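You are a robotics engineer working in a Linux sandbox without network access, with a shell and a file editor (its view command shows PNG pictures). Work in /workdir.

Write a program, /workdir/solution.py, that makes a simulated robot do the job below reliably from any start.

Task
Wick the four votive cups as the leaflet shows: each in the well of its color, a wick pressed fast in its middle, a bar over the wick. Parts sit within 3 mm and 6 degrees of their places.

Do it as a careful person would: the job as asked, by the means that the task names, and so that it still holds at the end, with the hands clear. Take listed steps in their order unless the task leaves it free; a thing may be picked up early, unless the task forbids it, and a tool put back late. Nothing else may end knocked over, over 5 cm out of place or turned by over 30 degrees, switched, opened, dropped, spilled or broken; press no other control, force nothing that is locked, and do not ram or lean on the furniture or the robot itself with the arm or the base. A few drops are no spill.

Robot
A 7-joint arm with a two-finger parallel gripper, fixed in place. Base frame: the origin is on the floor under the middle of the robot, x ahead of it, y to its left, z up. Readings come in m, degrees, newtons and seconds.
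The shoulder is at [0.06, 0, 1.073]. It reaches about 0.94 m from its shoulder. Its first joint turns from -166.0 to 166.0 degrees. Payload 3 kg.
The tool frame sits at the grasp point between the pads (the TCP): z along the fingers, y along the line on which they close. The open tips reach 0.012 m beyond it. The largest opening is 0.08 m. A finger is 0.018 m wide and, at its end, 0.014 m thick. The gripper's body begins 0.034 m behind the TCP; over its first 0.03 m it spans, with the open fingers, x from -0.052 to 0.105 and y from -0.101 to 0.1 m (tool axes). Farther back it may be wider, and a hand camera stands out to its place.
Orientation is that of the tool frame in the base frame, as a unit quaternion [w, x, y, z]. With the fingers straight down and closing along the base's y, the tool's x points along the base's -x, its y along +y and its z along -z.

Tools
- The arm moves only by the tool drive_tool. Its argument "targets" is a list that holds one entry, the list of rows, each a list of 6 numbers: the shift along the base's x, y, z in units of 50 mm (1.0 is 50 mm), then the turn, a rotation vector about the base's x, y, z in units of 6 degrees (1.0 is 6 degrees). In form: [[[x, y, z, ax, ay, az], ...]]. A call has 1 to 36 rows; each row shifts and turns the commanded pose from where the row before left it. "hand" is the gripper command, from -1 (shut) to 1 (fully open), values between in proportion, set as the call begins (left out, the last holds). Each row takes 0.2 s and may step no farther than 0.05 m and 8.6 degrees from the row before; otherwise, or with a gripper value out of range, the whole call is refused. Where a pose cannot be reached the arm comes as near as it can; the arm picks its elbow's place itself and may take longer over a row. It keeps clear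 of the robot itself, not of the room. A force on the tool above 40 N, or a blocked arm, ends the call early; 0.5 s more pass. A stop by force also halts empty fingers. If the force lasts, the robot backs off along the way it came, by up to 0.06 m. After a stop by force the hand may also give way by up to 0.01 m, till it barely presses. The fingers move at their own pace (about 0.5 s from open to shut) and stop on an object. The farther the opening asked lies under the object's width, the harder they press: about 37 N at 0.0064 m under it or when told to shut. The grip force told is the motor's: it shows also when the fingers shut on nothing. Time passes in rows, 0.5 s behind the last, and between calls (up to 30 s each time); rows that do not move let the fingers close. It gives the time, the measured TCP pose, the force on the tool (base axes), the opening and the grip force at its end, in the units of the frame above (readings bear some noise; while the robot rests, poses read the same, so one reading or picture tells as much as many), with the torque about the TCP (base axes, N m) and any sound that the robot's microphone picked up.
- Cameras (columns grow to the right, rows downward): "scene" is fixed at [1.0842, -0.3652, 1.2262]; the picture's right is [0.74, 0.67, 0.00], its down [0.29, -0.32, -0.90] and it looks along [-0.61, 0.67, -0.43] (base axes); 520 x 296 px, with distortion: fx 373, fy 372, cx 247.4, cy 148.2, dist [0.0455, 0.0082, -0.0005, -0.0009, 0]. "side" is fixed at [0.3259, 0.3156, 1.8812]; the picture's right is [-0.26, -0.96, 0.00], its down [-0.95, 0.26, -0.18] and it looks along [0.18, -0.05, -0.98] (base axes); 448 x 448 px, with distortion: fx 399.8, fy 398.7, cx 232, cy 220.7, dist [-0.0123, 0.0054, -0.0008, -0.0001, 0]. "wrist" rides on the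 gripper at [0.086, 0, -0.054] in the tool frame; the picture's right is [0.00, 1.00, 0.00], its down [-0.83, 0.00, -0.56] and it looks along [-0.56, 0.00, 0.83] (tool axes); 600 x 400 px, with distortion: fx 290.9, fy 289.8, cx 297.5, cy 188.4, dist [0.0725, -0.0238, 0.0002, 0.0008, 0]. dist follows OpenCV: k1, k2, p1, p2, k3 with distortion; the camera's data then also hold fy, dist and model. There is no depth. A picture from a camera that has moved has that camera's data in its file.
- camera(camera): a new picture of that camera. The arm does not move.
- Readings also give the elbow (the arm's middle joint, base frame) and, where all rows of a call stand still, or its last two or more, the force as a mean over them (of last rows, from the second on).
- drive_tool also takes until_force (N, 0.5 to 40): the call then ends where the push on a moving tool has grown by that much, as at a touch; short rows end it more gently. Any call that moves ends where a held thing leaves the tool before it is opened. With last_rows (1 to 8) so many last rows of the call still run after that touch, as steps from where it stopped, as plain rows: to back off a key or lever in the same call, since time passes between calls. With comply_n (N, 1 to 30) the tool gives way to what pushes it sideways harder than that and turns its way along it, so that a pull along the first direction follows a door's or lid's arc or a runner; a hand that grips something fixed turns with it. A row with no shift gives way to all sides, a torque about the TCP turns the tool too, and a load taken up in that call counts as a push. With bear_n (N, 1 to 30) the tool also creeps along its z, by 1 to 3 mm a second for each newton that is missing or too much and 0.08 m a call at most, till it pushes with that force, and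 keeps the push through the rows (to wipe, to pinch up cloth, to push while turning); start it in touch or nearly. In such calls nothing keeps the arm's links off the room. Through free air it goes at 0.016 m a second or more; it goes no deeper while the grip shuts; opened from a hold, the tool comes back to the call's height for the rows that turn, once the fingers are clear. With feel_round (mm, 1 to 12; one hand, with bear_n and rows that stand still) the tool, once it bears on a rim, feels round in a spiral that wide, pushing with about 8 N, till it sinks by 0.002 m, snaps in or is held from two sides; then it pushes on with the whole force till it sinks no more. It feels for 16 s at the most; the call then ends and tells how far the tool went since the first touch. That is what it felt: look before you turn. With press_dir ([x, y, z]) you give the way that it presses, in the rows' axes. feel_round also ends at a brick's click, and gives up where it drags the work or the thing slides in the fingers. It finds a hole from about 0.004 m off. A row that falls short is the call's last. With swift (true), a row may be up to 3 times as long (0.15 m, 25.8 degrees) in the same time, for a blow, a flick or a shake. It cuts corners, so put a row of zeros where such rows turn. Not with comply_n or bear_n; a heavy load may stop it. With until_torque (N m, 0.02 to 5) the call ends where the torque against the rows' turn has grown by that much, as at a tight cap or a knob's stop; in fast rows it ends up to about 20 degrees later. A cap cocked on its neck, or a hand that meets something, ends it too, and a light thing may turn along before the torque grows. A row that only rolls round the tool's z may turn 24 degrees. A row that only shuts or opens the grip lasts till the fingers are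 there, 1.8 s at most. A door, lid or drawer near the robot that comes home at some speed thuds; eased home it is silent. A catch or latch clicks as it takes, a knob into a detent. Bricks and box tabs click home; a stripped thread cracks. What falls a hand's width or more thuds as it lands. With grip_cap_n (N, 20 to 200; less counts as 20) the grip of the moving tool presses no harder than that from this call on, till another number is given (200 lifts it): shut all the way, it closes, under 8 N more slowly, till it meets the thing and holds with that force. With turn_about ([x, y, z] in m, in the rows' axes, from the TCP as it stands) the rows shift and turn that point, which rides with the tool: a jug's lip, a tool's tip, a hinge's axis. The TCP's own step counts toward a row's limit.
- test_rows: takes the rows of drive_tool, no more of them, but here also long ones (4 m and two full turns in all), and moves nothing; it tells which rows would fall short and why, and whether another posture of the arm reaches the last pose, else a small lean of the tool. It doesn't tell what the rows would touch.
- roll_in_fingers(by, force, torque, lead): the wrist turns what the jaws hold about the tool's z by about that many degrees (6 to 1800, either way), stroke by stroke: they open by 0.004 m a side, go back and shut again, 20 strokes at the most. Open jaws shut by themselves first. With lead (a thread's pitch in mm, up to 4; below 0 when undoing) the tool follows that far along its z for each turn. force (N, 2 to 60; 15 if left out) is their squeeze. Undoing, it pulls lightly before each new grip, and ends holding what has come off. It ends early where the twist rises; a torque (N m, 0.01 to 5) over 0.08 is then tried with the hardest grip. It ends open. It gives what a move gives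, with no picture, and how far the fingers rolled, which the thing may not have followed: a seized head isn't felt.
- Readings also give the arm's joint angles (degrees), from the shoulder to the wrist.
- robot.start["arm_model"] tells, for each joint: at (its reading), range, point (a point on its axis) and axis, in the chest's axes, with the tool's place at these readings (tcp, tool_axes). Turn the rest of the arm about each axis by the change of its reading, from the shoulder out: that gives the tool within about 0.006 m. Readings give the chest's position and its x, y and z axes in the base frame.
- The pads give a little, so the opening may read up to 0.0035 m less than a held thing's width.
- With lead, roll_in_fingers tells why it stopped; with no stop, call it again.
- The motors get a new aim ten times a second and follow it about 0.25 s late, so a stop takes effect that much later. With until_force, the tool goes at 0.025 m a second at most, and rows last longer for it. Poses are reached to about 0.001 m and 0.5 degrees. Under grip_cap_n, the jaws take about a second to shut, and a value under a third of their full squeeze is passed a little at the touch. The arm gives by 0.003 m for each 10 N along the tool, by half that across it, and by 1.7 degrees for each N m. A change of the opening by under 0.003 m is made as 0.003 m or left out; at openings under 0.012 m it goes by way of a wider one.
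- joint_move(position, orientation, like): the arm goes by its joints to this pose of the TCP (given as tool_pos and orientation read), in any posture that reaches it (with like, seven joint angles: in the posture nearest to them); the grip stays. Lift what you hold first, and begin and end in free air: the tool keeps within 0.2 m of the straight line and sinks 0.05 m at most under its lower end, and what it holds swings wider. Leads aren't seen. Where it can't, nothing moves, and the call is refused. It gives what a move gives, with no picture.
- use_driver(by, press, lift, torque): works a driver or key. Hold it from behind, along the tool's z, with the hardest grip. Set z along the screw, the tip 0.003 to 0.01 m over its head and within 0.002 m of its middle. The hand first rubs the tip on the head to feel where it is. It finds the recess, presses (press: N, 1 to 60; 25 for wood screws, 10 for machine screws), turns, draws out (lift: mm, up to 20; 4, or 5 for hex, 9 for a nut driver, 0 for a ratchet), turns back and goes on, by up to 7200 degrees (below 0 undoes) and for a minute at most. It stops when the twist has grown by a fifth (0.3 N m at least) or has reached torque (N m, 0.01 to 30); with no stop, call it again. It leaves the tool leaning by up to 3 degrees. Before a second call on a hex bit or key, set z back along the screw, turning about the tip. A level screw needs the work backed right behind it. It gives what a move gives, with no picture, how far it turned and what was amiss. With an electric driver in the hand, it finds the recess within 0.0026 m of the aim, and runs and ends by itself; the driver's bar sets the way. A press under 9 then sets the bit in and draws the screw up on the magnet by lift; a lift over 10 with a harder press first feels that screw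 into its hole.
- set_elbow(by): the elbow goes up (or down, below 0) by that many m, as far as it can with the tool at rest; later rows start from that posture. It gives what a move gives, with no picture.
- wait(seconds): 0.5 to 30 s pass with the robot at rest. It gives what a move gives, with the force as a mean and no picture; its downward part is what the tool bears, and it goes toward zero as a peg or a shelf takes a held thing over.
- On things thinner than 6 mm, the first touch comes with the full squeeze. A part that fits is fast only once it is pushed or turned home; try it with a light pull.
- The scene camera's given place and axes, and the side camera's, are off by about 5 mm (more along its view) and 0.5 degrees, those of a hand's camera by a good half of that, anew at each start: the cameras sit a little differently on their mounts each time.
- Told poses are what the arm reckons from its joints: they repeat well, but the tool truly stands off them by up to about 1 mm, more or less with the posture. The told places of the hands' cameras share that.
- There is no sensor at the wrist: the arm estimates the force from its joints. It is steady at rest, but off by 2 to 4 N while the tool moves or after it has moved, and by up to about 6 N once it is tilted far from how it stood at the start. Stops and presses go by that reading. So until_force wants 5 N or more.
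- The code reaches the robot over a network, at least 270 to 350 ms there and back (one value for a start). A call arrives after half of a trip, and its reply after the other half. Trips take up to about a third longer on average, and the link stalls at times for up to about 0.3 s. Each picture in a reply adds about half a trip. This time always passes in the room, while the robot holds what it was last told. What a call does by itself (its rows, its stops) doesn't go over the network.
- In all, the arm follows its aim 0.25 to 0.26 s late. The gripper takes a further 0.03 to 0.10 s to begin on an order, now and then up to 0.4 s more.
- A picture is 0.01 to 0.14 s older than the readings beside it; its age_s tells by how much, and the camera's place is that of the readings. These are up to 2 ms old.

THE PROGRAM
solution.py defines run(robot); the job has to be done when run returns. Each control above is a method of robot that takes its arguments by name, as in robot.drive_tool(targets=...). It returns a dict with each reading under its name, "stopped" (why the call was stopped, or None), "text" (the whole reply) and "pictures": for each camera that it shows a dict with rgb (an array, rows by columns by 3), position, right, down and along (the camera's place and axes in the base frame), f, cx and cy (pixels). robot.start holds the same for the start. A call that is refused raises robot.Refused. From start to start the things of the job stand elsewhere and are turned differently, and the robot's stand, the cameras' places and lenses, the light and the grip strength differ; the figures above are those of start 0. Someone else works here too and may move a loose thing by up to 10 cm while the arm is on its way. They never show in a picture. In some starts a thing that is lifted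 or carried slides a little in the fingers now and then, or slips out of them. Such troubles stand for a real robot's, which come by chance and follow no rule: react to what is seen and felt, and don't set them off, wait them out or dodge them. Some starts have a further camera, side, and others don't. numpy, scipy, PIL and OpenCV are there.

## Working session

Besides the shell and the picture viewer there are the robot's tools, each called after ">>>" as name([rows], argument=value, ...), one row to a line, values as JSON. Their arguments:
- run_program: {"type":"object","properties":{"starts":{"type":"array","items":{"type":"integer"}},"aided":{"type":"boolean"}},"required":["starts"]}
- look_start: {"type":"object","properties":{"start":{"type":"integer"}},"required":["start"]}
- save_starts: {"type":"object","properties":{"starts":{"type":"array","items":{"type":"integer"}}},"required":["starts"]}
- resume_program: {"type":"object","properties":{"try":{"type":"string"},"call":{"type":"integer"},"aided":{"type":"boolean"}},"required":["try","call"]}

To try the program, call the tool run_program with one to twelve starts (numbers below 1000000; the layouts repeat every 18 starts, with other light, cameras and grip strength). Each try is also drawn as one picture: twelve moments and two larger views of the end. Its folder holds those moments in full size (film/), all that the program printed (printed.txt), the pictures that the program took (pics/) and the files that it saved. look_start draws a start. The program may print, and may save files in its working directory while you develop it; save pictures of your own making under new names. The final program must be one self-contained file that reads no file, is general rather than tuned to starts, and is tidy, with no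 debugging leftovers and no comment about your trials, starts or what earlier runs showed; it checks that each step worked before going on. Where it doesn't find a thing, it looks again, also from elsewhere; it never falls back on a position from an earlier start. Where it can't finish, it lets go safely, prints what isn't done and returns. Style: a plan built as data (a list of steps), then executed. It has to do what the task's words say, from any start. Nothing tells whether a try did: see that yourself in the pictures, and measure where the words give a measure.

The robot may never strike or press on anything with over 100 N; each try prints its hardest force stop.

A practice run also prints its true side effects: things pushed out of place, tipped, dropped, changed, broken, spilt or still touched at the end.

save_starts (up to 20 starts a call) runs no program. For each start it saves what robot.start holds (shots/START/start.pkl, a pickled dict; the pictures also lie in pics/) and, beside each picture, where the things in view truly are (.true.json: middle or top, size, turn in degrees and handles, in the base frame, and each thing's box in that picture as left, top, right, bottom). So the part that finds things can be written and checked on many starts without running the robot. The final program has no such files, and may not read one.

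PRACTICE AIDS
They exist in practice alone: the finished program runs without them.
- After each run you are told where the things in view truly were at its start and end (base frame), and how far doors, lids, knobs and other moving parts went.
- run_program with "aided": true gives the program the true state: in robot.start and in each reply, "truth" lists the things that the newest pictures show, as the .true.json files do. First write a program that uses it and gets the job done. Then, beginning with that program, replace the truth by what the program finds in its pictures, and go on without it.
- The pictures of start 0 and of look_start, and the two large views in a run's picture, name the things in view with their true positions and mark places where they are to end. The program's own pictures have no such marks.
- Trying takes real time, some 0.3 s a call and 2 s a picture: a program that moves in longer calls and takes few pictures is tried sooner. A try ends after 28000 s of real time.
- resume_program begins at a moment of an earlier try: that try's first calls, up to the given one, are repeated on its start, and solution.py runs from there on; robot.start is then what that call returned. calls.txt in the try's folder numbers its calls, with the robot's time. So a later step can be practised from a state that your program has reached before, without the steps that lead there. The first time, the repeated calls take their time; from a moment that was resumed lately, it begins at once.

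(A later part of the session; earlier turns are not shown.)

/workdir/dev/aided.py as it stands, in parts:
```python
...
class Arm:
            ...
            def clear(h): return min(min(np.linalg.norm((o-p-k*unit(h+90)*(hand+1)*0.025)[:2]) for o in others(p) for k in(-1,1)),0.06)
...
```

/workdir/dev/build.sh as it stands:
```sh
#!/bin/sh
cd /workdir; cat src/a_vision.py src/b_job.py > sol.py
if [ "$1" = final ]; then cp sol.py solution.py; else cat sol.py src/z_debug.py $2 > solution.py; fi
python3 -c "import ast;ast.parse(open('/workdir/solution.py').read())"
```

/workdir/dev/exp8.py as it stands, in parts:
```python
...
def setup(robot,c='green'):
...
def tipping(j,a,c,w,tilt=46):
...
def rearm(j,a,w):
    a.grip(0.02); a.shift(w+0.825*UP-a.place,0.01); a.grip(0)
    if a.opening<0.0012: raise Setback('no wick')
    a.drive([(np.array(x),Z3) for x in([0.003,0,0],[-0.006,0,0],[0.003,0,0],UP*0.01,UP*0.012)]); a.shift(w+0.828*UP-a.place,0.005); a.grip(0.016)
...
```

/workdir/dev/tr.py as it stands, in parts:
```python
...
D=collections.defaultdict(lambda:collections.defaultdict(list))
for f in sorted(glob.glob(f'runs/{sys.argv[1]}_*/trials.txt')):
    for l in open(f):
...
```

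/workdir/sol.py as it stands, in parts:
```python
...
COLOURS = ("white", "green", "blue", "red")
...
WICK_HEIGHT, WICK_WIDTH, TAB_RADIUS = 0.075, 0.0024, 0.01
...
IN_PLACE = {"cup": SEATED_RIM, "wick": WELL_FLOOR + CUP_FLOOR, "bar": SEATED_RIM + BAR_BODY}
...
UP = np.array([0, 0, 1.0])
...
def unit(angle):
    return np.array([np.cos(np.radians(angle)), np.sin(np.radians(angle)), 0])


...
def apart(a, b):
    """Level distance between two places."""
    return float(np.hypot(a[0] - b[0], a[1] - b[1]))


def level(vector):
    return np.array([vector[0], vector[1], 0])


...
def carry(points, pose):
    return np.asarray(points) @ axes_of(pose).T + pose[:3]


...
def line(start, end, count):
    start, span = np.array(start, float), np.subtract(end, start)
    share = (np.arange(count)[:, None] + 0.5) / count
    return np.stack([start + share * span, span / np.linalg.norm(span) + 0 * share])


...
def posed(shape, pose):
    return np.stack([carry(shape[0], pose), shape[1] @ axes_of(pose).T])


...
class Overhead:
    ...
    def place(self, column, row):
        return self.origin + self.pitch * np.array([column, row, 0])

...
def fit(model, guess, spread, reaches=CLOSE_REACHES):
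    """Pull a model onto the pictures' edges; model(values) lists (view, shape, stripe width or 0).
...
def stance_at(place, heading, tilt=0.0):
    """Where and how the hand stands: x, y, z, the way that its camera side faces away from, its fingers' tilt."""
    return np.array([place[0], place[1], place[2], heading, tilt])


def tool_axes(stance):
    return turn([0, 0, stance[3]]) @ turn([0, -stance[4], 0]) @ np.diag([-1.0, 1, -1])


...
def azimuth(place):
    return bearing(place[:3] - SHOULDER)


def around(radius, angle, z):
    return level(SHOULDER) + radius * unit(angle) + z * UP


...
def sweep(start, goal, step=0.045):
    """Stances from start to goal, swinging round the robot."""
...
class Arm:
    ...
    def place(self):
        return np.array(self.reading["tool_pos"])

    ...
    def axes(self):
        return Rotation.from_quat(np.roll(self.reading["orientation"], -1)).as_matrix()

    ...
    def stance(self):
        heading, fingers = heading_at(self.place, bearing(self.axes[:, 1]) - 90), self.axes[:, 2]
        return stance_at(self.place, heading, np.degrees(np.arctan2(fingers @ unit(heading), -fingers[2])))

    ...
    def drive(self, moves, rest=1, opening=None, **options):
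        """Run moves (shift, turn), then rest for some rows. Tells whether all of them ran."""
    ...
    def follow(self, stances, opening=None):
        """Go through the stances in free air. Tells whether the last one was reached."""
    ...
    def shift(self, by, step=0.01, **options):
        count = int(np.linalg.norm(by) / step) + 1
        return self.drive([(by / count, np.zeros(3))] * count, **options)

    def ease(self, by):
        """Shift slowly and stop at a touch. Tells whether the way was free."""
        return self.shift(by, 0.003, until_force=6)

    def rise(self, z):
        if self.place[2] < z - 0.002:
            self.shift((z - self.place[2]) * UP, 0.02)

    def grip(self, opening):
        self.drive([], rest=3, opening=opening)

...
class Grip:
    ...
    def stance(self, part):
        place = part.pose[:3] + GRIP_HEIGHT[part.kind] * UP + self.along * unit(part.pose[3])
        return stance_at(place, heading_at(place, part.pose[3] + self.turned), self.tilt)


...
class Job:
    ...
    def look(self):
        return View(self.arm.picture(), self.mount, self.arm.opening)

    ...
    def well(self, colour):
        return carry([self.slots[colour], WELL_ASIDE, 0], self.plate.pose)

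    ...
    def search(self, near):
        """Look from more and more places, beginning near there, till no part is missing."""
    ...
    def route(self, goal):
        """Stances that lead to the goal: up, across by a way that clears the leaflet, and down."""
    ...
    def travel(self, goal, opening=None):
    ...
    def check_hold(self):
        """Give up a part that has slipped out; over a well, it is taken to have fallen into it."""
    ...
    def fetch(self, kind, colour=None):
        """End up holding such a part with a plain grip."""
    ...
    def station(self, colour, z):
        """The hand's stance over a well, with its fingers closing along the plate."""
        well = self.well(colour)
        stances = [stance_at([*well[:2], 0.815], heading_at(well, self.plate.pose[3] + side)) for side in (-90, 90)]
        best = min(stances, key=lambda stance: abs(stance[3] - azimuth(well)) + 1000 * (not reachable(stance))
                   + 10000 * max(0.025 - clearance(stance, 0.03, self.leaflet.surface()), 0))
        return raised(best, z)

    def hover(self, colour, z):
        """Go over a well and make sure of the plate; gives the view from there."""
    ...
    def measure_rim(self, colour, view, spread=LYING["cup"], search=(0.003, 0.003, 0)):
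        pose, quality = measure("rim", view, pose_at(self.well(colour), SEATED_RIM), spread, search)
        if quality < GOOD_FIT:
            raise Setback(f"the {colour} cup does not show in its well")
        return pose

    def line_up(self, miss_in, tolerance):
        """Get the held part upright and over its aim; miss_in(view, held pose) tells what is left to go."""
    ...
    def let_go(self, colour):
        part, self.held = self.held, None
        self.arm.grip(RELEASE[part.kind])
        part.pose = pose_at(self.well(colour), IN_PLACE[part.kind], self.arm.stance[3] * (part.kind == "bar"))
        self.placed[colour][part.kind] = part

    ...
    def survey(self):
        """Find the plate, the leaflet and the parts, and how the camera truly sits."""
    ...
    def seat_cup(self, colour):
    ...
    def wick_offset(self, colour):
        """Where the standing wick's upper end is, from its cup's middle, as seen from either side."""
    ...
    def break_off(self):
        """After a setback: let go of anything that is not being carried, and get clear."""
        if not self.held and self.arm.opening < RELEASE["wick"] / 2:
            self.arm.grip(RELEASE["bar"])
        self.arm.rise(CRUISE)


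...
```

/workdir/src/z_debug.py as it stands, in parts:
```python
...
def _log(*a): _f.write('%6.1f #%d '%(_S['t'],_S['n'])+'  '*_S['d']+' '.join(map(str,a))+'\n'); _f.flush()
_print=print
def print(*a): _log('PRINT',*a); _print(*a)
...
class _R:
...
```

View /workdir/dev/o.png

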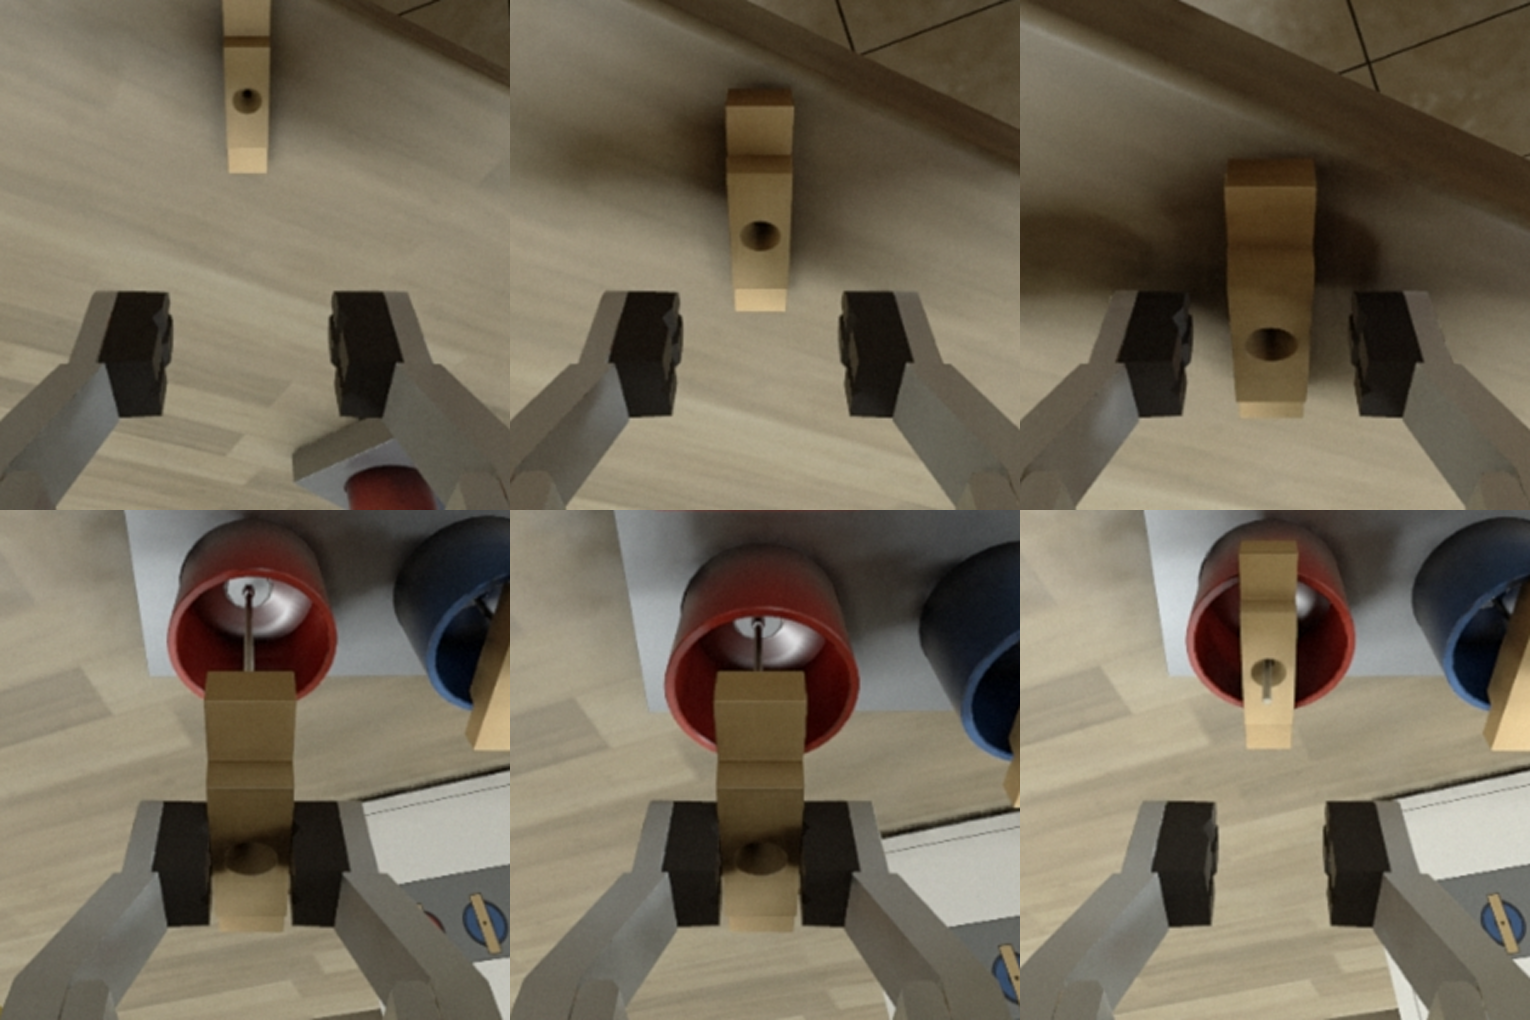

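```bash
cd /workdir
cat > dev/exp9.py <<'EOF'


# ---- bench: ways of laying the bar, judged by tipping with the bar on
def _tn(name,p):
    ts=sorted((t for t in _S['truth'] if name in t['name']),key=lambda t:apart(t['centre'],p)); return ts[0] if ts else None
Z3=np.zeros(3)
def top(j,a,w,depth=0.001,step=0.0003):
    side=0.007*unit(a.stance[3]+90)
    a.shift(w+0.855*UP-a.place,0.01); a.drive([(side,Z3)],rest=3,opening=0); a.shift(w+side+0.8465*UP-a.place,0.004); f0=a.reading['force'][2]
    a.shift((0.845-depth-a.place[2])*UP,step,rest=2)
    _log('TOP',round(a.reading['force'][2]-f0,1),round(a.place[2],4)); a.shift(0.012*UP,0.004); a.grip(0.03)
def wick(j,a,c):
    j.fetch('wick'); j.hover(c,0.89)
    wk=j.line_up(lambda view,wick:j.measure_rim(c,view)[:3]-wick[:3],0.0012)
    a.shift((IN_PLACE['wick']+0.016-wk[2])*UP,0.01); a.ease(-0.013*UP); j.let_go(c); top(j,a,level(j.well(c))); j.pressed.add(c)
def bar(j,a,c,m):
    j.fetch('bar'); j.hover(c,0.885); offset=j.wick_offset(c)
    a.shift(j.station(c,0.872)[:3]-a.place,0.02,rest=0); a.shift(-0.011*UP,0.006); j.check_hold()
    b=j.line_up(lambda view,bar:j.measure_rim(c,view)[:3]+offset-carry([0,0,-0.007],bar),0.0005)
    seated=a.place[2]+IN_PLACE['bar']-b[2]
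    a.ease((seated+0.028*(m=='drop')-a.place[2])*UP); j.check_hold(); j.let_go(c); a.shift((0.86-a.place[2])*UP,0.006); w=level(j.well(c))
    if m=='rearm':
        a.shift(w+0.837*UP-a.place,0.006); a.grip(0); a.shift(0.015*UP,0.004); a.shift(-0.013*UP,0.004); a.grip(0.016)
    if m in('rearm','retop'): top(j,a,w)
def tip(j,a,c):
    j.hover(c,0.885); w=level(j.well(c)); wk=_tn('wick',w); b=_tn('bar',w); cu=_tn('cup',w); end=[cu['centre'],cu['tilt'],wk['centre'],wk['tilt'],b['centre'],b['tilt']]
    j.travel(j.station(c,0.87),0.072); a.shift(w+0.802*UP-a.place,0.01); a.grip(0); a.shift(0.02*UP,0.005); a.rise(0.95); j.placed[c].clear()
    az=azimuth(j.plate.pose)-75; s=stance_at(around(0.45,az,1.05),az+90); a.follow(j.route(s)); a.follow(sweep(s,stance_at(s,az+90,-108))); j.look()
    cu=_tn(c,a.place); wk=_tn('wick',a.place); held=a.opening>0.04
    ok=bool(cu and wk and abs(cu['tilt']-wk['tilt'])<2 and abs(np.linalg.norm(np.subtract(cu['centre'],wk['centre']))-0.0175)<0.002)
    r=[end,ok,held,cu and [cu['tilt'],cu['centre']],wk and [wk['tilt'],wk['centre']]]; a.follow(sweep(a.stance,s),0.08); return r
def _run(robot):
    j=Job(robot); a=j.arm; j.survey(); out=open('trials.txt','w'); M=['plain','retop','drop','rearm']; k=int(abs(j.plate.pose[3]))%4; M=M[k:]+M[:k]
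    for c,m in zip(COLOURS,M):
        try: j.seat_cup(c); wick(j,a,c); bar(j,a,c,m); out.write(_json.dumps([[m],tip(j,a,c)])+'\n'); out.flush()
        except Setback as e: print(m,e); j.break_off()
    a.follow(j.route(stance_at(around(0.35,-90,1.1),-90,0))); j.look()
EOF
sh dev/build.sh x dev/exp9.py
```

```text
(no output)
```

>>> run_program(starts=[74,75,76,72,82,83,84,86,88,92], aided=true)

```text
start 74: the program ran to its end; ended at 932 s after 484 calls; force stops 0; side effects: vt wick2 on the floor; vt bar2 on the floor; vt cup blue on the floor; vt wick3 on the floor; vt bar3 on the floor; vt wick4 on the floor; picture: runs/040_start74/film.png
truly, at the start (base frame, m): pouring plate middle [0.31, 0.586, 0.75], turned -139.0 degrees; white votive cup middle [0.185, 0.658, 0.766], turned -85.0 degrees; votive wick middle [0.48, 0.448, 0.777], turned 171.0 degrees; centering bar middle [0.407, 0.47, 0.747], turned 150.0 degrees; green votive cup middle [0.11, 0.576, 0.766], turned 19.0 degrees; votive wick middle [0.541, 0.441, 0.777], turned 87.0 degrees; centering bar middle [0.617, 0.508, 0.747], turned -142.0 degrees; blue votive cup middle [0.028, 0.644, 0.766], turned 163.0 degrees; votive wick middle [0.721, 0.342, 0.777], turned -60.0 degrees; centering bar middle [0.67, 0.463, 0.747], turned -103.0 degrees; red votive cup middle [0.109, 0.736, 0.766], turned 79.0 degrees; votive wick middle [0.693, 0.29, 0.777], turned -7.0 degrees; centering bar middle [0.518, 0.128, 0.747], turned 28.0 degrees
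truly, at the end (base frame, m): pouring plate middle [0.31, 0.586, 0.75], turned -139.0 degrees; white votive cup middle [0.415, 0.662, 0.778], turned -28.0 degrees; votive wick middle [0.414, 0.662, 0.796], turned -109.0 degrees; centering bar middle [0.407, 0.47, 0.747], turned 150.0 degrees; green votive cup middle [-12.235, -4.544, -59.982], turned -14.0 degrees; votive wick middle [0.421, 0.092, 0.038], turned -123.0 degrees; centering bar middle [0.457, 0.075, 0.007], turned -61.0 degrees; blue votive cup middle [0.49, -0.223, 0.03], turned -176.0 degrees; votive wick middle [0.514, 0.839, 0.005], turned 156.0 degrees; centering bar middle [0.653, -0.364, 0.007], turned -26.0 degrees; red votive cup middle [-15.063, -1.713, -59.979], turned 69.0 degrees; votive wick middle [0.468, -0.14, 0.01], turned 6.0 degrees; centering bar middle [0.508, -0.293, 0.008], turned -52.0 degrees
truly, parts that move: blue mailer right inner wall turns from 90 (shut) to 0 (open) degrees: 0 at the start, 0 to 0 on the way, 0 at the end; blue mailer right front ear turns from 90 (shut) to 0 (open) degrees: -0 at the start, -0 to -0 on the way, -0 at the end
drop the bar slipped out of the fingers

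start 75: the program ran to its end; ended at 808 s after 432 calls; force stops 0; side effects: vt wick1 on the floor; vt bar1 on the floor; vt wick2 on the floor; vt bar2 on the floor; vt wick3 on the floor; vt bar3 on the floor; picture: runs/040_start75/film.png
truly, at the start (base frame, m): pouring plate middle [0.444, 0.598, 0.75], turned 124.0 degrees; white votive cup middle [0.101, 0.637, 0.766], turned -91.0 degrees; votive wick middle [0.569, 0.375, 0.777], turned 154.0 degrees; centering bar middle [0.429, 0.342, 0.747], turned -171.0 degrees; green votive cup middle [0.254, 0.508, 0.766], turned -152.0 degrees; votive wick middle [0.694, 0.447, 0.777], turned -36.0 degrees; centering bar middle [0.666, 0.337, 0.747], turned -168.0 degrees; blue votive cup middle [0.228, 0.752, 0.766], turned -94.0 degrees; votive wick middle [0.741, 0.241, 0.777], turned -167.0 degrees; centering bar middle [0.66, 0.198, 0.747], turned -142.0 degrees; red votive cup middle [0.356, 0.409, 0.766], turned -79.0 degrees; votive wick middle [0.815, 0.212, 0.777], turned -158.0 degrees; centering bar middle [0.793, 0.305, 0.747], turned 82.0 degrees
truly, at the end (base frame, m): pouring plate middle [0.444, 0.598, 0.75], turned 124.0 degrees; white votive cup middle [-10.717, -5.991, -59.98], turned -109.0 degrees; votive wick middle [0.563, -0.031, 0.005], turned -54.0 degrees; centering bar middle [0.488, -0.161, 0.037], turned -108.0 degrees; green votive cup middle [-12.119, -4.537, -60.008], turned 138.0 degrees; votive wick middle [0.533, -0.126, 0.005], turned 45.0 degrees; centering bar middle [0.37, -0.236, 0.008], turned -169.0 degrees; blue votive cup middle [0.221, 0.749, 0.766], turned -94.0 degrees; votive wick middle [0.484, -0.186, 0.026], turned -48.0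 degrees; centering bar middle [0.477, -0.281, 0.007], turned -1.0 degrees; red votive cup middle [-14.96, -1.749, -59.981], turned -54.0 degrees; votive wick middle [0.815, 0.212, 0.777], turned -158.0 degrees; centering bar middle [0.793, 0.305, 0.747], turned 82.0 degrees
truly, parts that move: blue mailer right inner wall turns from 90 (shut) to 0 (open) degrees: 0 at the start, 0 to 0 on the way, 0 at the end; blue mailer right front ear turns from 90 (shut) to 0 (open) degrees: -0 at the start, -0 to -0 on the way, -0 at the end
retop the cup slipped out of the fingers

start 76: the program ran to its end; ended at 1116 s after 582 calls; force stops 0; side effects: vt wick1 on the floor; vt bar1 on the floor; vt wick2 on the floor; vt bar2 on the floor; vt cup blue on the floor; vt wick3 on the floor; picture: runs/040_start76/film.png
truly, at the start (base frame, m): pouring plate middle [0.012, 0.654, 0.75], turned 1.0 degrees; white votive cup middle [-0.153, 0.51, 0.766], turned 112.0 degrees; votive wick middle [0.274, 0.728, 0.777], turned 17.0 degrees; centering bar middle [0.361, 0.532, 0.747], turned 109.0 degrees; green votive cup middle [0.261, 0.593, 0.766], turned -113.0 degrees; votive wick middle [0.299, 0.528, 0.777], turned -14.0 degrees; centering bar middle [0.389, 0.724, 0.747], turned 25.0 degrees; blue votive cup middle [-0.056, 0.419, 0.766], turned 61.0 degrees; votive wick middle [0.439, 0.579, 0.777], turned 26.0 degrees; centering bar middle [0.433, 0.412, 0.747], turned 128.0 degrees; red votive cup middle [0.1, 0.507, 0.766], turned -19.0 degrees; votive wick middle [0.534, 0.517, 0.777], turned 75.0 degrees; centering bar middle [0.543, 0.405, 0.747], turned 93.0 degrees; sealed travel tin middle [-0.42, 0.49, 0.75], turned 0.0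 degrees
truly, at the end (base frame, m): pouring plate middle [0.012, 0.654, 0.75], turned 1.0 degrees; white votive cup middle [-3.199, -11.918, -59.983], turned 115.0 degrees; votive wick middle [0.5, 0.099, 0.01], turned -45.0 degrees; centering bar middle [0.51, -0.096, 0.007], turned 14.0 degrees; green votive cup middle [-5.2, -11.905, -59.975], turned -63.0 degrees; votive wick middle [0.337, 0.831, 0.005], turned -15.0 degrees; centering bar middle [0.591, 0.014, 0.009], turned 47.0 degrees; blue votive cup middle [0.269, -0.064, 0.027], turned -172.0 degrees; votive wick middle [0.272, -0.081, 0.028], turned -172.0 degrees; centering bar middle [0.502, 0.168, 0.015], turned -122.0 degrees; red votive cup middle [-9.202, -11.911, -59.979], turned -9.0 degrees; votive wick middle [0.637, -0.15, 0.005], turned -32.0 degrees; centering bar middle [0.512, 0.154, 0.013], turned 60.0 degrees
truly, parts that move: blue mailer right inner wall turns from 90 (shut) to 0 (open) degrees: 0 at the start, 0 to 0 on the way, 0 at the end

start 72: the program ran to its end; ended at 1398 s after 681 calls; force stops 0; side effects: vt wick1 on the floor; vt bar1 on the floor; vt wick2 on the floor; vt bar2 on the floor; vt cup blue on the floor; vt wick3 on the floor; picture: runs/040_start72/film.png
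truly, at the start (base frame, m): pouring plate middle [0.602, 0.407, 0.75], turned 94.0 degrees; white votive cup middle [0.293, 0.68, 0.766], turned 23.0 degrees; votive wick middle [0.762, 0.277, 0.777], turned -44.0 degrees; centering bar middle [0.657, 0.154, 0.747], turned 17.0 degrees; green votive cup middle [0.422, 0.274, 0.766], turned -146.0 degrees; votive wick middle [0.798, 0.257, 0.777], turned -55.0 degrees; centering bar middle [0.862, 0.343, 0.747], turned 164.0 degrees; blue votive cup middle [0.44, 0.625, 0.766], turned -111.0 degrees; votive wick middle [0.838, 0.134, 0.777], turned -11.0 degrees; centering bar middle [0.725, 0.007, 0.747], turned 51.0 degrees; red votive cup middle [0.284, 0.474, 0.766], turned -29.0 degrees; votive wick middle [0.801, 0.091, 0.777], turned -57.0 degrees; centering bar middle [0.689, 0.107, 0.747], turned 54.0 degrees
truly, at the end (base frame, m): pouring plate middle [0.602, 0.407, 0.75], turned 94.0 degrees; white votive cup middle [-10.651, -6.057, -59.978], turned 2.0 degrees; votive wick middle [0.846, -1.043, 0.027], turned -21.0 degrees; centering bar middle [0.394, -0.033, 0.008], turned 37.0 degrees; green votive cup middle [-12.066, -4.646, -59.981], turned -120.0 degrees; votive wick middle [0.419, -0.303, 0.043], turned 68.0 degrees; centering bar middle [0.437, -0.25, 0.012], turned 68.0 degrees; blue votive cup middle [0.393, -0.303, 0.035], turned -172.0 degrees; votive wick middle [0.415, -0.268, 0.011], turned -132.0 degrees; centering bar middle [0.52, -0.503, 0.008], turned 79.0 degrees; red votive cup middle [0.853, -1.027, 0.027], turned -21.0 degrees; votive wick middle [0.372, -0.484, 0.037], turned 43.0 degrees; centering bar middle [0.287, -0.288, 0.008], turned -129.0 degrees
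truly, parts that move: blue mailer right inner wall turns from 90 (shut) to 0 (open) degrees: 0 at the start, 0 to 0 on the way, 0 at the end; blue mailer right front ear turns from 90 (shut) to 0 (open) degrees: -0 at the start, -0 to -0 on the way, -0 at the end

start 82: the program ran to its end; ended at 1084 s after 583 calls; force stops 0; side effects: vt wick1 on the floor; vt bar1 on the floor; vt wick2 on the floor; vt bar2 on the floor; vt wick3 on the floor; vt bar3 on the floor; picture: runs/040_start82/film.png
truly, at the start (base frame, m): pouring plate middle [0.378, 0.42, 0.75], turned -124.0 degrees; white votive cup middle [0.3, 0.601, 0.766], turned -44.0 degrees; votive wick middle [0.499, 0.205, 0.777], turned 46.0 degrees; centering bar middle [0.595, 0.359, 0.747], turned 33.0 degrees; green votive cup middle [0.2, 0.558, 0.766], turned -153.0 degrees; votive wick middle [0.579, 0.263, 0.777], turned -54.0 degrees; centering bar middle [0.65, 0.314, 0.747], turned 119.0 degrees; blue votive cup middle [0.199, 0.716, 0.766], turned 154.0 degrees; votive wick middle [0.709, 0.206, 0.777], turned -15.0 degrees; centering bar middle [0.603, 0.178, 0.747], turned -58.0 degrees; red votive cup middle [0.442, 0.266, 0.766], turned -133.0 degrees; votive wick middle [0.769, 0.123, 0.777], turned -105.0 degrees; centering bar middle [0.564, 0.029, 0.747], turned -166.0 degrees
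truly, at the end (base frame, m): pouring plate middle [0.378, 0.42, 0.75], turned -124.0 degrees; white votive cup middle [-10.753, -6.095, -59.978], turned -46.0 degrees; votive wick middle [0.615, -0.085, 0.005], turned -92.0 degrees; centering bar middle [0.158, -0.313, 0.008], turned -126.0 degrees; green votive cup middle [-12.17, -4.685, -59.983], turned -173.0 degrees; votive wick middle [0.435, -0.189, 0.009], turned -116.0 degrees; centering bar middle [0.107, -1.304, 0.007], turned -180.0 degrees; blue votive cup middle [-13.598, -3.267, -60.0], turned 123.0 degrees; votive wick middle [0.151, -0.191, 0.005], turned -17.0 degrees; centering bar middle [0.282, -0.386, 0.007], turned 55.0 degrees; red votive cup middle [2.281, 0.302, 0.027], turned -72.0 degrees; votive wick middle [2.298, 0.306, 0.027], turned -72.0 degrees; centering bar middle [0.494, -0.098, 0.007], turned 112.0 degrees
truly, parts that move: blue mailer right inner wall turns from 90 (shut) to 0 (open) degrees: 0 at the start, 0 to 0 on the way, 0 at the end; blue mailer right front ear turns from 90 (shut) to 0 (open) degrees: -0 at the start, -0 to -0 on the way, -0 at the end; blue mailer right back ear turns from 90 (shut) to 0 (open) degrees: 0 at the start, 0 to 0 on the way, 0 at the end; blue mailer right lid wing turns from 90 (shut) to 0 (open) degrees: 0 at the start, 0 to 0 on the way, 0 at the end

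start 83: the program ran to its end; ended at 1055 s after 565 calls; force stops 0; side effects: vt wick1 on the floor; vt bar1 on the floor; vt cup green on the floor; vt wick2 on the floor; vt bar2 on the floor; vt wick4 on the floor; picture: runs/040_start83/film.png
truly, at the start (base frame, m): pouring plate middle [0.128, 0.572, 0.75], turned -6.0 degrees; white votive cup middle [-0.071, 0.416, 0.766], turned -59.0 degrees; votive wick middle [0.335, 0.539, 0.777], turned 8.0 degrees; centering bar middle [0.312, 0.434, 0.747], turned -142.0 degrees; green votive cup middle [-0.122, 0.599, 0.766], turned -139.0 degrees; votive wick middle [0.413, 0.54, 0.777], turned -149.0 degrees; centering bar middle [0.369, 0.45, 0.747], turned 90.0 degrees; blue votive cup middle [-0.252, 0.621, 0.766], turned 95.0 degrees; votive wick middle [0.384, 0.703, 0.777], turned 6.0 degrees; centering bar middle [0.474, 0.659, 0.747], turned -62.0 degrees; red votive cup middle [0.131, 0.432, 0.766], turned -148.0 degrees; votive wick middle [0.394, 0.629, 0.777], turned 15.0 degrees; centering bar middle [0.476, 0.377, 0.747], turned 91.0 degrees
truly, at the end (base frame, m): pouring plate middle [0.128, 0.572, 0.75], turned -6.0 degrees; white votive cup middle [-3.247, -11.969, -59.982], turned -61.0 degrees; votive wick middle [0.529, 0.279, 0.043], turned 43.0 degrees; centering bar middle [0.422, -0.301, 0.008], turned -21.0 degrees; votive wick middle [0.515, -0.017, 0.01], turned 93.0 degrees; centering bar middle [0.489, -0.076, 0.02], turned -141.0 degrees; blue votive cup middle [-7.247, -11.967, -59.981], turned 59.0 degrees; votive wick middle [0.258, 0.572, 0.795], turned 24.0 degrees; centering bar middle [0.474, 0.659, 0.747], turned -62.0 degrees; red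 votive cup middle [0.257, 0.571, 0.778], turned -139.0 degrees; votive wick middle [0.443, -0.005, 0.007], turned -109.0 degrees; centering bar middle [0.511, -0.069, 0.007], turned 161.0 degrees
truly, parts that move: blue mailer right inner wall turns from 90 (shut) to 0 (open) degrees: 0 at the start, 0 to 0 on the way, 0 at the end
plain the arm does not get where it should

start 84: the program ran to its end; ended at 1028 s after 537 calls; force stops 0; side effects: vt wick1 on the floor; vt bar1 on the floor; vt wick2 on the floor; vt bar2 on the floor; vt bar3 on the floor; vt wick4 on the floor; picture: runs/040_start84/film.png
truly, at the start (base frame, m): pouring plate middle [0.016, 0.619, 0.75], turned -79.0 degrees; white votive cup middle [-0.274, 0.671, 0.766], turned 142.0 degrees; votive wick middle [0.156, 0.679, 0.777], turned 160.0 degrees; centering bar middle [0.273, 0.581, 0.747], turned -15.0 degrees; green votive cup middle [-0.153, 0.484, 0.766], turned 32.0 degrees; votive wick middle [0.261, 0.635, 0.777], turned 6.0 degrees; centering bar middle [0.251, 0.496, 0.747], turned 56.0 degrees; blue votive cup middle [-0.309, 0.47, 0.766], turned -48.0 degrees; votive wick middle [0.317, 0.661, 0.777], turned 14.0 degrees; centering bar middle [0.345, 0.546, 0.747], turned 102.0 degrees; red votive cup middle [-0.169, 0.577, 0.766], turned -145.0 degrees; votive wick middle [0.362, 0.657, 0.777], turned -164.0 degrees; centering bar middle [0.438, 0.592, 0.747], turned 46.0 degrees
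truly, at the end (base frame, m): pouring plate middle [0.016, 0.619, 0.75], turned -79.0 degrees; white votive cup middle [-3.298, -11.868, -59.984], turned 156.0 degrees; votive wick middle [0.541, 0.008, 0.006], turned 65.0 degrees; centering bar middle [0.413, 0.137, 0.017], turned 0.0 degrees; green votive cup middle [-5.298, -11.867, -59.984], turned 31.0 degrees; votive wick middle [0.536, 0.023, 0.011], turned -137.0 degrees; centering bar middle [0.491, 0.016, 0.008], turned -61.0 degrees; blue votive cup middle [-7.294, -11.867, -59.987], turned -85.0 degrees; votive wick middle [0.052, 0.495, 0.795], turned -50.0 degrees; centering bar middle [0.563, 0.056, 0.018], turned -100.0 degrees; red votive cup middle [0.053, 0.495, 0.778], turned 120.0 degrees; votive wick middle [0.558, 0.086, 0.013], turned -78.0 degrees; centering bar middle [0.588, 0.099, 0.015], turned 133.0 degrees
truly, parts that move: blue mailer right inner wall turns from 90 (shut) to 0 (open) degrees: 0 at the start, 0 to 0 on the way, 0 at the end

start 86: the program ran to its end; ended at 1332 s after 691 calls; force stops 0; side effects: vt wick1 on the floor; vt bar1 on the floor; vt cup green on the floor; vt wick2 on the floor; vt bar2 on the floor; vt wick3 on the floor; picture: runs/040_start86/film.png
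truly, at the start (base frame, m): pouring plate middle [0.314, 0.509, 0.75], turned -94.0 degrees; white votive cup middle [0.055, 0.381, 0.766], turned -141.0 degrees; votive wick middle [0.479, 0.561, 0.777], turned -14.0 degrees; centering bar middle [0.466, 0.478, 0.747], turned -43.0 degrees; green votive cup middle [0.126, 0.502, 0.766], turned -54.0 degrees; votive wick middle [0.518, 0.601, 0.777], turned -11.0 degrees; centering bar middle [0.593, 0.514, 0.747], turned 83.0 degrees; blue votive cup middle [-0.115, 0.622, 0.766], turned 120.0 degrees; votive wick middle [0.607, 0.696, 0.777], turned -14.0 degrees; centering bar middle [0.548, 0.409, 0.747], turned 85.0 degrees; red votive cup middle [-0.06, 0.371, 0.766], turned -66.0 degrees; votive wick middle [0.718, 0.456, 0.777], turned 4.0 degrees; centering bar middle [0.639, 0.372, 0.747], turned 51.0 degrees
truly, at the end (base frame, m): pouring plate middle [0.314, 0.509, 0.75], turned -94.0 degrees; white votive cup middle [-3.054, -11.97, -59.983], turned -158.0 degrees; votive wick middle [0.608, -0.41, 0.005], turned 36.0 degrees; centering bar middle [0.177, 0.232, 0.007], turned -27.0 degrees; green votive cup middle [0.151, 0.716, 0.027], turned -56.0 degrees; votive wick middle [0.166, 0.726, 0.027], turned -56.0 degrees; centering bar middle [0.596, 0.224, 0.007], turned 21.0 degrees; blue votive cup middle [-7.062, -11.945, -59.978], turned 84.0 degrees; votive wick middle [0.569, 0.07, 0.005], turned 72.0 degrees; centering bar middle [0.548, 0.012, 0.007], turned 24.0 degrees; red votive cup middle [0.69, 0.04, 0.027], turned -152.0 degrees; votive wick middle [1.394, 1.511, 0.005], turned 168.0 degrees; centering bar middle [0.516, -0.154, 0.008], turned 90.0 degrees
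truly, parts that move: blue mailer right inner wall turns from 90 (shut) to 0 (open) degrees: 0 at the start, 0 to 0 on the way, 0 at the end

start 88: the program ran to its end; ended at 1071 s after 539 calls; force stops 0; side effects: vt wick1 on the floor; vt bar1 on the floor; vt cup green on the floor; vt wick2 on the floor; vt bar2 on the floor; vt cup blue on the floor; picture: runs/040_start88/film.png
truly, at the start (base frame, m): pouring plate middle [0.029, 0.636, 0.75], turned -20.0 degrees; white votive cup middle [-0.184, 0.426, 0.766], turned -134.0 degrees; votive wick middle [0.292, 0.631, 0.777], turned -153.0 degrees; centering bar middle [0.317, 0.711, 0.747], turned 36.0 degrees; green votive cup middle [0.182, 0.433, 0.766], turned -7.0 degrees; votive wick middle [0.336, 0.575, 0.777], turned 3.0 degrees; centering bar middle [0.318, 0.517, 0.747], turned 19.0 degrees; blue votive cup middle [-0.071, 0.46, 0.766], turned 106.0 degrees; votive wick middle [0.438, 0.499, 0.777], turned -75.0 degrees; centering bar middle [0.34, 0.431, 0.747], turned 116.0 degrees; red votive cup middle [-0.336, 0.619, 0.766], turned -125.0 degrees; votive wick middle [0.436, 0.629, 0.777], turned 145.0 degrees; centering bar middle [0.42, 0.429, 0.747], turned 89.0 degrees
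truly, at the end (base frame, m): pouring plate middle [0.029, 0.635, 0.75], turned -20.0 degrees; white votive cup middle [-3.297, -11.917, -59.981], turned -137.0 degrees; votive wick middle [0.265, 0.191, 0.028], turned 179.0 degrees; centering bar middle [0.378, -0.088, 0.008], turned -90.0 degrees; green votive cup middle [0.343, -0.147, 0.027], turned 78.0 degrees; votive wick middle [0.523, 0.263, 0.005], turned 31.0 degrees; centering bar middle [0.328, 0.264, 0.008], turned -126.0 degrees; blue votive cup middle [0.581, 0.027, 0.026], turned -145.0 degrees; votive wick middle [0.564, 0.106, 0.005], turned -94.0 degrees; centering bar middle [0.229, 0.021, 0.008], turned -50.0 degrees; red votive cup middle [0.265, 0.173, 0.028], turned 179.0 degrees; votive wick middle [0.325, -0.144, 0.029], turned -102.0 degrees; centering bar middle [0.37, 0.096, 0.008], turned 6.0 degrees
truly, parts that move: blue mailer right inner wall turns from 90 (shut) to 0 (open) degrees: 0 at the start, 0 to 0 on the way, 0 at the end

start 92: the program ran to its end; ended at 1170 s after 574 calls; force stops 0; side effects: vt wick1 on the floor; vt bar1 on the floor; vt wick2 on the floor; vt bar2 on the floor; vt wick3 on the floor; vt bar3 on the floor; picture: runs/040_start92/film.png
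truly, at the start (base frame, m): pouring plate middle [0.31, 0.586, 0.75], turned -139.0 degrees; white votive cup middle [0.185, 0.658, 0.766], turned -85.0 degrees; votive wick middle [0.48, 0.448, 0.777], turned 171.0 degrees; centering bar middle [0.407, 0.47, 0.747], turned 150.0 degrees; green votive cup middle [0.11, 0.576, 0.766], turned 19.0 degrees; votive wick middle [0.541, 0.441, 0.777], turned 87.0 degrees; centering bar middle [0.617, 0.508, 0.747], turned -142.0 degrees; blue votive cup middle [0.028, 0.644, 0.766], turned 163.0 degrees; votive wick middle [0.721, 0.342, 0.777], turned -60.0 degrees; centering bar middle [0.67, 0.463, 0.747], turned -103.0 degrees; red votive cup middle [0.109, 0.736, 0.766], turned 79.0 degrees; votive wick middle [0.693, 0.29, 0.777], turned -7.0 degrees; centering bar middle [0.518, 0.128, 0.747], turned 28.0 degrees
truly, at the end (base frame, m): pouring plate middle [0.31, 0.586, 0.75], turned -139.0 degrees; white votive cup middle [-10.82, -5.96, -59.984], turned -69.0 degrees; votive wick middle [0.418, -0.322, 0.005], turned 26.0 degrees; centering bar middle [0.388, -0.23, 0.01], turned -68.0 degrees; green votive cup middle [-12.237, -4.545, -59.983], turned -14.0 degrees; votive wick middle [1.746, -0.146, 0.005], turned 99.0 degrees; centering bar middle [0.489, -0.077, 0.014], turned -139.0 degrees; blue votive cup middle [-13.651, -3.115, -59.975], turned 156.0 degrees; votive wick middle [0.323, -0.514, 0.005], turned 67.0 degrees; centering bar middle [0.619, 0.051, 0.007], turned 46.0 degrees; red votive cup middle [0.526, -0.111, 0.034], turned 67.0 degrees; votive wick middle [0.526, -0.117, 0.051], turned 19.0 degrees; centering bar middle [0.461, -0.057, 0.016], turned -104.0 degrees
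truly, parts that move: blue mailer right inner wall turns from 90 (shut) to 0 (open) degrees: 0 at the start, 0 to 0 on the way, 0 at the end; blue mailer right front ear turns from 90 (shut) to 0 (open) degrees: -0 at the start, -0 to -0 on the way, -0 at the end
```

```bash
cd /workdir && for m in plain retop drop rearm; do grep -H "\"$m\"" runs/040_*/trials.txt | sed 's/runs.040_start//; s/.trials.txt//; s/, /,/g' | python3 -c "
import sys,json
for l in sys.stdin:
    s,r=l.split(':',1); m,(e,ok,held,cu,wk)=json.loads(r); print(s,m[0],ok,held,'bar z',e[4][2],e[5],'tilts',cu and cu[0],wk and wk[0])"; done; grep -h TOP runs/040*/out.txt | awk '{printf "%s ",$4}'
```

```text
72 plain True True bar z 0.806 0 tilts 108 108
74 plain False True bar z 0.806 0 tilts 107 97
75 plain False True bar z 0.806 0 tilts 108 96
76 plain False True bar z 0.806 0 tilts 108 101
82 plain True True bar z 0.806 0 tilts 108 108
84 plain False True bar z 0.806 0 tilts 107 100
86 plain False True bar z 0.806 0 tilts 108 101
88 plain True True bar z 0.806 0 tilts 108 108
92 plain False True bar z 0.806 0 tilts 108 103
72 retop True True bar z 0.806 0 tilts 108 108
74 retop True True bar z 0.806 0 tilts 108 108
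76 retop False True bar z 0.806 0 tilts 108 99
82 retop True True bar z 0.806 0 tilts 109 109
83 retop True True bar z 0.806 0 tilts 108 108
84 retop False False bar z 0.806 0 tilts 0 85
86 retop False True bar z 0.813 12 tilts 108 120
88 retop False True bar z 0.806 0 tilts 108 100
92 retop True True bar z 0.806 0 tilts 108 108
72 drop False True bar z 0.806 0 tilts 108 101
75 drop False True bar z 0.806 0 tilts 108 98
76 drop True True bar z 0.806 0 tilts 108 108
82 drop True True bar z 0.806 0 tilts 108 108
83 drop True True bar z 0.806 0 tilts 108 108
84 drop True True bar z 0.806 0 tilts 108 108
86 drop False True bar z 0.806 0 tilts 108 101
88 drop True True bar z 0.806 0 tilts 108 108
92 drop False True bar z 0.806 0 tilts 108 103
72 rearm True True bar z 0.806 0 tilts 108 108
74 rearm True True bar z 0.806 0 tilts 108 108
75 rearm True True bar z 0.806 0 tilts 108 108
76 rearm True True bar z 0.806 0 tilts 108 108
82 rearm False True bar z 0.806 0 tilts 108 103
83 rearm True True bar z 0.806 0 tilts 107 107
84 rearm True True bar z 0.806 0 tilts 108 108
86 rearm True True bar z 0.806 0 tilts 108 108
88 rearm False True bar z 0.806 0 tilts 108 105
92 rearm False True bar z 0.806 0 tilts 108 100
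stopped 2.0 None 2.2 2.7 None 3.8 None 2.5 1.8 None 2.4 stopped stopped stopped 4.0 stopped 1.4 None stopped 3.3 None stopped 1.9 3.1 None stopped 1.8 3.6 None stopped 1.2 stopped None stopped stopped 3.5 None 1.1 None -0.2 0.5 None 4.5 None 3.9 2.7 None stopped 2.3 -0.2 None stopped 1.8 stopped None stopped 3.6 stopped 4.0 None stopped 3.8 None 2.3 3.4 None stopped 1.5 None 2.7 1.6 None 3.2 None None stopped 3.2 None 2.2 2.6 None 2.6 None 3.4 stopped 1.6 stopped None 3.6 None 3.4 2.4 None stopped 2.1 None stopped -0.1 stopped 0.1 None None 2.9 6.6 None stopped 5.0 None 2.0 stopped 4.3 None stopped 4.8 None 2.6 None 1.7 1.9 None 5.1 None 2.0 4.0 None 
```

```bash
cd /workdir
python3 - <<'EOF'
import glob,json,re
R=[]
for d in sorted(glob.glob('runs/040_*')):
    segs=re.split(r'> seat_cup',open(d+'/out.txt').read())[1:]
    res={json.loads(l)[0][0]:json.loads(l)[1] for l in open(d+'/trials.txt')}
    q=re.search(r'calibrate.*\],\[(.*?)\]',open(d+'/out.txt').read()).group(1).split(); k=int(abs(float(q[3])))%4
    M=['plain','retop','drop','rearm']; M=M[k:]+M[:k]
    for m,s in zip(M,segs):
        if m in res: R.append((m,res[m][1],d[-2:],re.findall(r' TOP (\S+) (\S+)',s),re.findall(r'wick_offset -> (.*)',s)))
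for r in sorted(R): print(*r)
EOF
```

```text
drop False 72 [('2.0', '0.8444')] ['[ 0.0016 -0.0001  0.    ]']
drop False 75 [('3.5', '0.8457')] ['[0.0002 0.0004 0.    ]']
drop False 86 [('3.6', '0.8439')] ['[0.0001 0.0005 0.    ]']
drop False 92 [('2.6', '0.8453')] ['[ 0.0005 -0.001   0.    ]']
drop True 76 [('4.5', '0.8455')] ['[-0.0001 -0.0009  0.    ]']
drop True 82 [('3.8', '0.8453')] ['[-0.0007  0.0004  0.    ]']
drop True 83 [('1.5', '0.8451')] ['[-0.0003 -0.001   0.    ]']
drop True 84 [('3.2', '0.845')] ['[-0.0009  0.      0.    ]']
drop True 88 [('4.8', '0.8457')] ['[-0.0007 -0.0004  0.    ]']
plain False 74 [('3.3', '0.8449')] ['[0.0006 0.0003 0.    ]']
plain False 75 [('1.2', '0.8441')] ['[-0.0002  0.0002  0.    ]']
plain False 76 [('1.1', '0.8448')] ['[-0.0005 -0.0006  0.    ]']
plain False 84 [('2.6', '0.845')] ['[0.0003 0.0002 0.    ]']
plain False 86 [('2.1', '0.845')] ['[ 0.0004 -0.0003  0.    ]']
plain False 92 [('5.1', '0.845')] ['[ 0.0002 -0.0002  0.    ]']
plain True 72 [('3.8', '0.8443')] ['[-0.0003  0.0004  0.    ]']
plain True 82 [('1.8', '0.8451')] ['[0.0008 0.0001 0.    ]']
plain True 88 [('5.0', '0.846')] ['[-0.0001 -0.001   0.    ]']
rearm False 82 [('2.3', '0.845'), ('-0.2', '0.845')] ['[-0.     -0.0003  0.    ]']
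rearm False 88 [('2.9', '0.846'), ('6.6', '0.8462')] ['[-0.0002 -0.0005  0.    ]']
rearm False 92 [('1.7', '0.8452'), ('1.9', '0.8442')] ['[ 0.0004 -0.0007  0.    ]']
rearm True 72 [('2.2', '0.8454'), ('2.7', '0.8451')] ['[-0.0001  0.0001  0.    ]']
rearm True 74 [('4.0', '0.8451'), ('1.4', '0.8449')] ['[-0.0003 -0.0002  0.    ]']
rearm True 75 [('1.8', '0.8457'), ('3.6', '0.8458')] ['[0.0001 0.0006 0.    ]']
rearm True 76 [('3.9', '0.8454'), ('2.7', '0.8458')] ['[0.0001 0.0011 0.    ]']
rearm True 83 [('2.7', '0.8452'), ('1.6', '0.845')] ['[-0.0007 -0.0002  0.    ]']
rearm True 84 [('2.2', '0.8439'), ('2.6', '0.8451')] ['[-0.0008 -0.0003  0.    ]']
rearm True 86 [('3.4', '0.8452'), ('2.4', '0.8452')] ['[ 0.0002 -0.0003  0.    ]']
retop False 76 [('-0.2', '0.8447'), ('0.5', '0.8445')] ['[-0.0003 -0.0007  0.    ]']
retop False 84 [('3.4', '0.8452'), ('1.6', '0.8452')] ['[-0.0011  0.0002  0.    ]']
retop False 86 [('-0.1', '0.8434'), ('0.1', '0.8437')] ['[0.0027 0.0007 0.    ]']
retop False 88 [('2.0', '0.8458'), ('4.3', '0.8462')] ['[-0.0005 -0.0004  0.    ]']
retop True 72 [('2.5', '0.8453'), ('1.8', '0.8453')] ['[-0.0005  0.0002  0.    ]']
retop True 74 [('1.9', '0.8451'), ('3.1', '0.8451')] ['[0.0002 0.0006 0.    ]']
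retop True 82 [('3.6', '0.8452'), ('4.0', '0.8452')] ['[-0.0009 -0.0001  0.    ]']
retop True 83 [('2.3', '0.8449'), ('3.4', '0.8449')] ['[ 0.     -0.0006  0.    ]']
retop True 92 [('2.0', '0.8452'), ('4.0', '0.8451')] ['[-0.0003 -0.0003  0.    ]']
```

```bash
cd /workdir && python3 - <<'EOF'
s=open('dev/exp8.py').read()
s=s[:s.index('def top(')]
s+='''def top(j,a,w):
    side=0.007*unit(a.stance[3]+90)
    a.shift(w+0.853*UP-a.place,0.01); a.drive([(side,Z3)],rest=3,opening=0); a.shift(w+side+0.8475*UP-a.place,0.002,rest=2); f0=a.reading['force'][2]; F=[]
    for _ in range(14):
        a.shift(-0.0005*UP,0.0003,rest=2); F.append(round(a.reading['force'][2]-f0,1))
        if F[-1]>2.0: break
    a.shift(0.008*UP,0.004); a.grip(0.016); return F
UPPER=line([0,0,0.045],[0,0,0.072],20)
def rod_y(j,a,w):
    v=j.look(); y=v.tool_axes[:,1]; p0=w+0.758*UP
    s,q=fit(lambda s:[(v,posed(UPPER,np.r_[p0+s[0]*y,0,0,0]),WICK_WIDTH)],np.zeros(1),[0.003],(8,6,4,2,1.5))
    return float((p0+s[0]*y+0.066*UP-v.tool)@y),q
def trial(j,a,c,w,m):
    if m[0]=='R':
        F=top(j,a,w); a.shift(w+0.003*unit(a.stance[3]+90)+0.835*UP-a.place,0.006); a.grip(0); a.grip(0.016); F2=top(j,a,w) if m[1] else []
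        return [F[-1],F2[-1:]],*tipping(j,a,c,w)
    F=top(j,a,w); a.shift(w+m[2]*UP-a.place,0.006); Y=[]
    for _ in range(5):
        y,q=rod_y(j,a,w); Y.append(round(y*1000,2))
        if abs(y-m[1])<0.0002: break
        a.shift((y-m[1])*level(a.axes[:,1]))
    f0=np.array(a.reading['force']); a.drive([],rest=7 if m[3]<100 else 3,opening=0,grip_cap_n=m[3]); f1=np.array(a.reading['force']); st=a.reading['stopped']
    a.shift(0.0035*UP); yh,_=rod_y(j,a,w); cu=_tn(c,w); ok=cu['foot_top_z'][0]>0.7528
    a.drive([],rest=3,opening=0.016,grip_cap_n=200)
    return [Y[-1],F,Y,round(yh*1000,2),np.round(f1-f0,1).tolist(),bool(st)],ok
MODES=[('G',0,0.828,200),('G',0,0.828,20),('G',0,0.840,20),('G',0.0008,0.828,20),('R',1),('G',0,0.840,200)]
def _run(robot):
    j,a,w=setup(robot); out=open('trials.txt','w')
    for i in range(19):
        m=MODES[i%len(MODES)] if i<18 else ('R',0); rearm(j,a,w); out.write(_json.dumps([m,trial(j,a,'green',w,m)],default=lambda x:bool(x))+'\\n'); out.flush()
def run(robot):
    R=_R(robot)
    try: _run(R)
    except Exception: _log(_tb.format_exc()); _print(_tb.format_exc()[-100:])
    _json.dump(np.array(_A).tolist(),open('aim.json','w'))
'''
open('dev/exp10.py','w').write(s)
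EOF
sh dev/build.sh x dev/exp10.py
```

```text
(no output)
```

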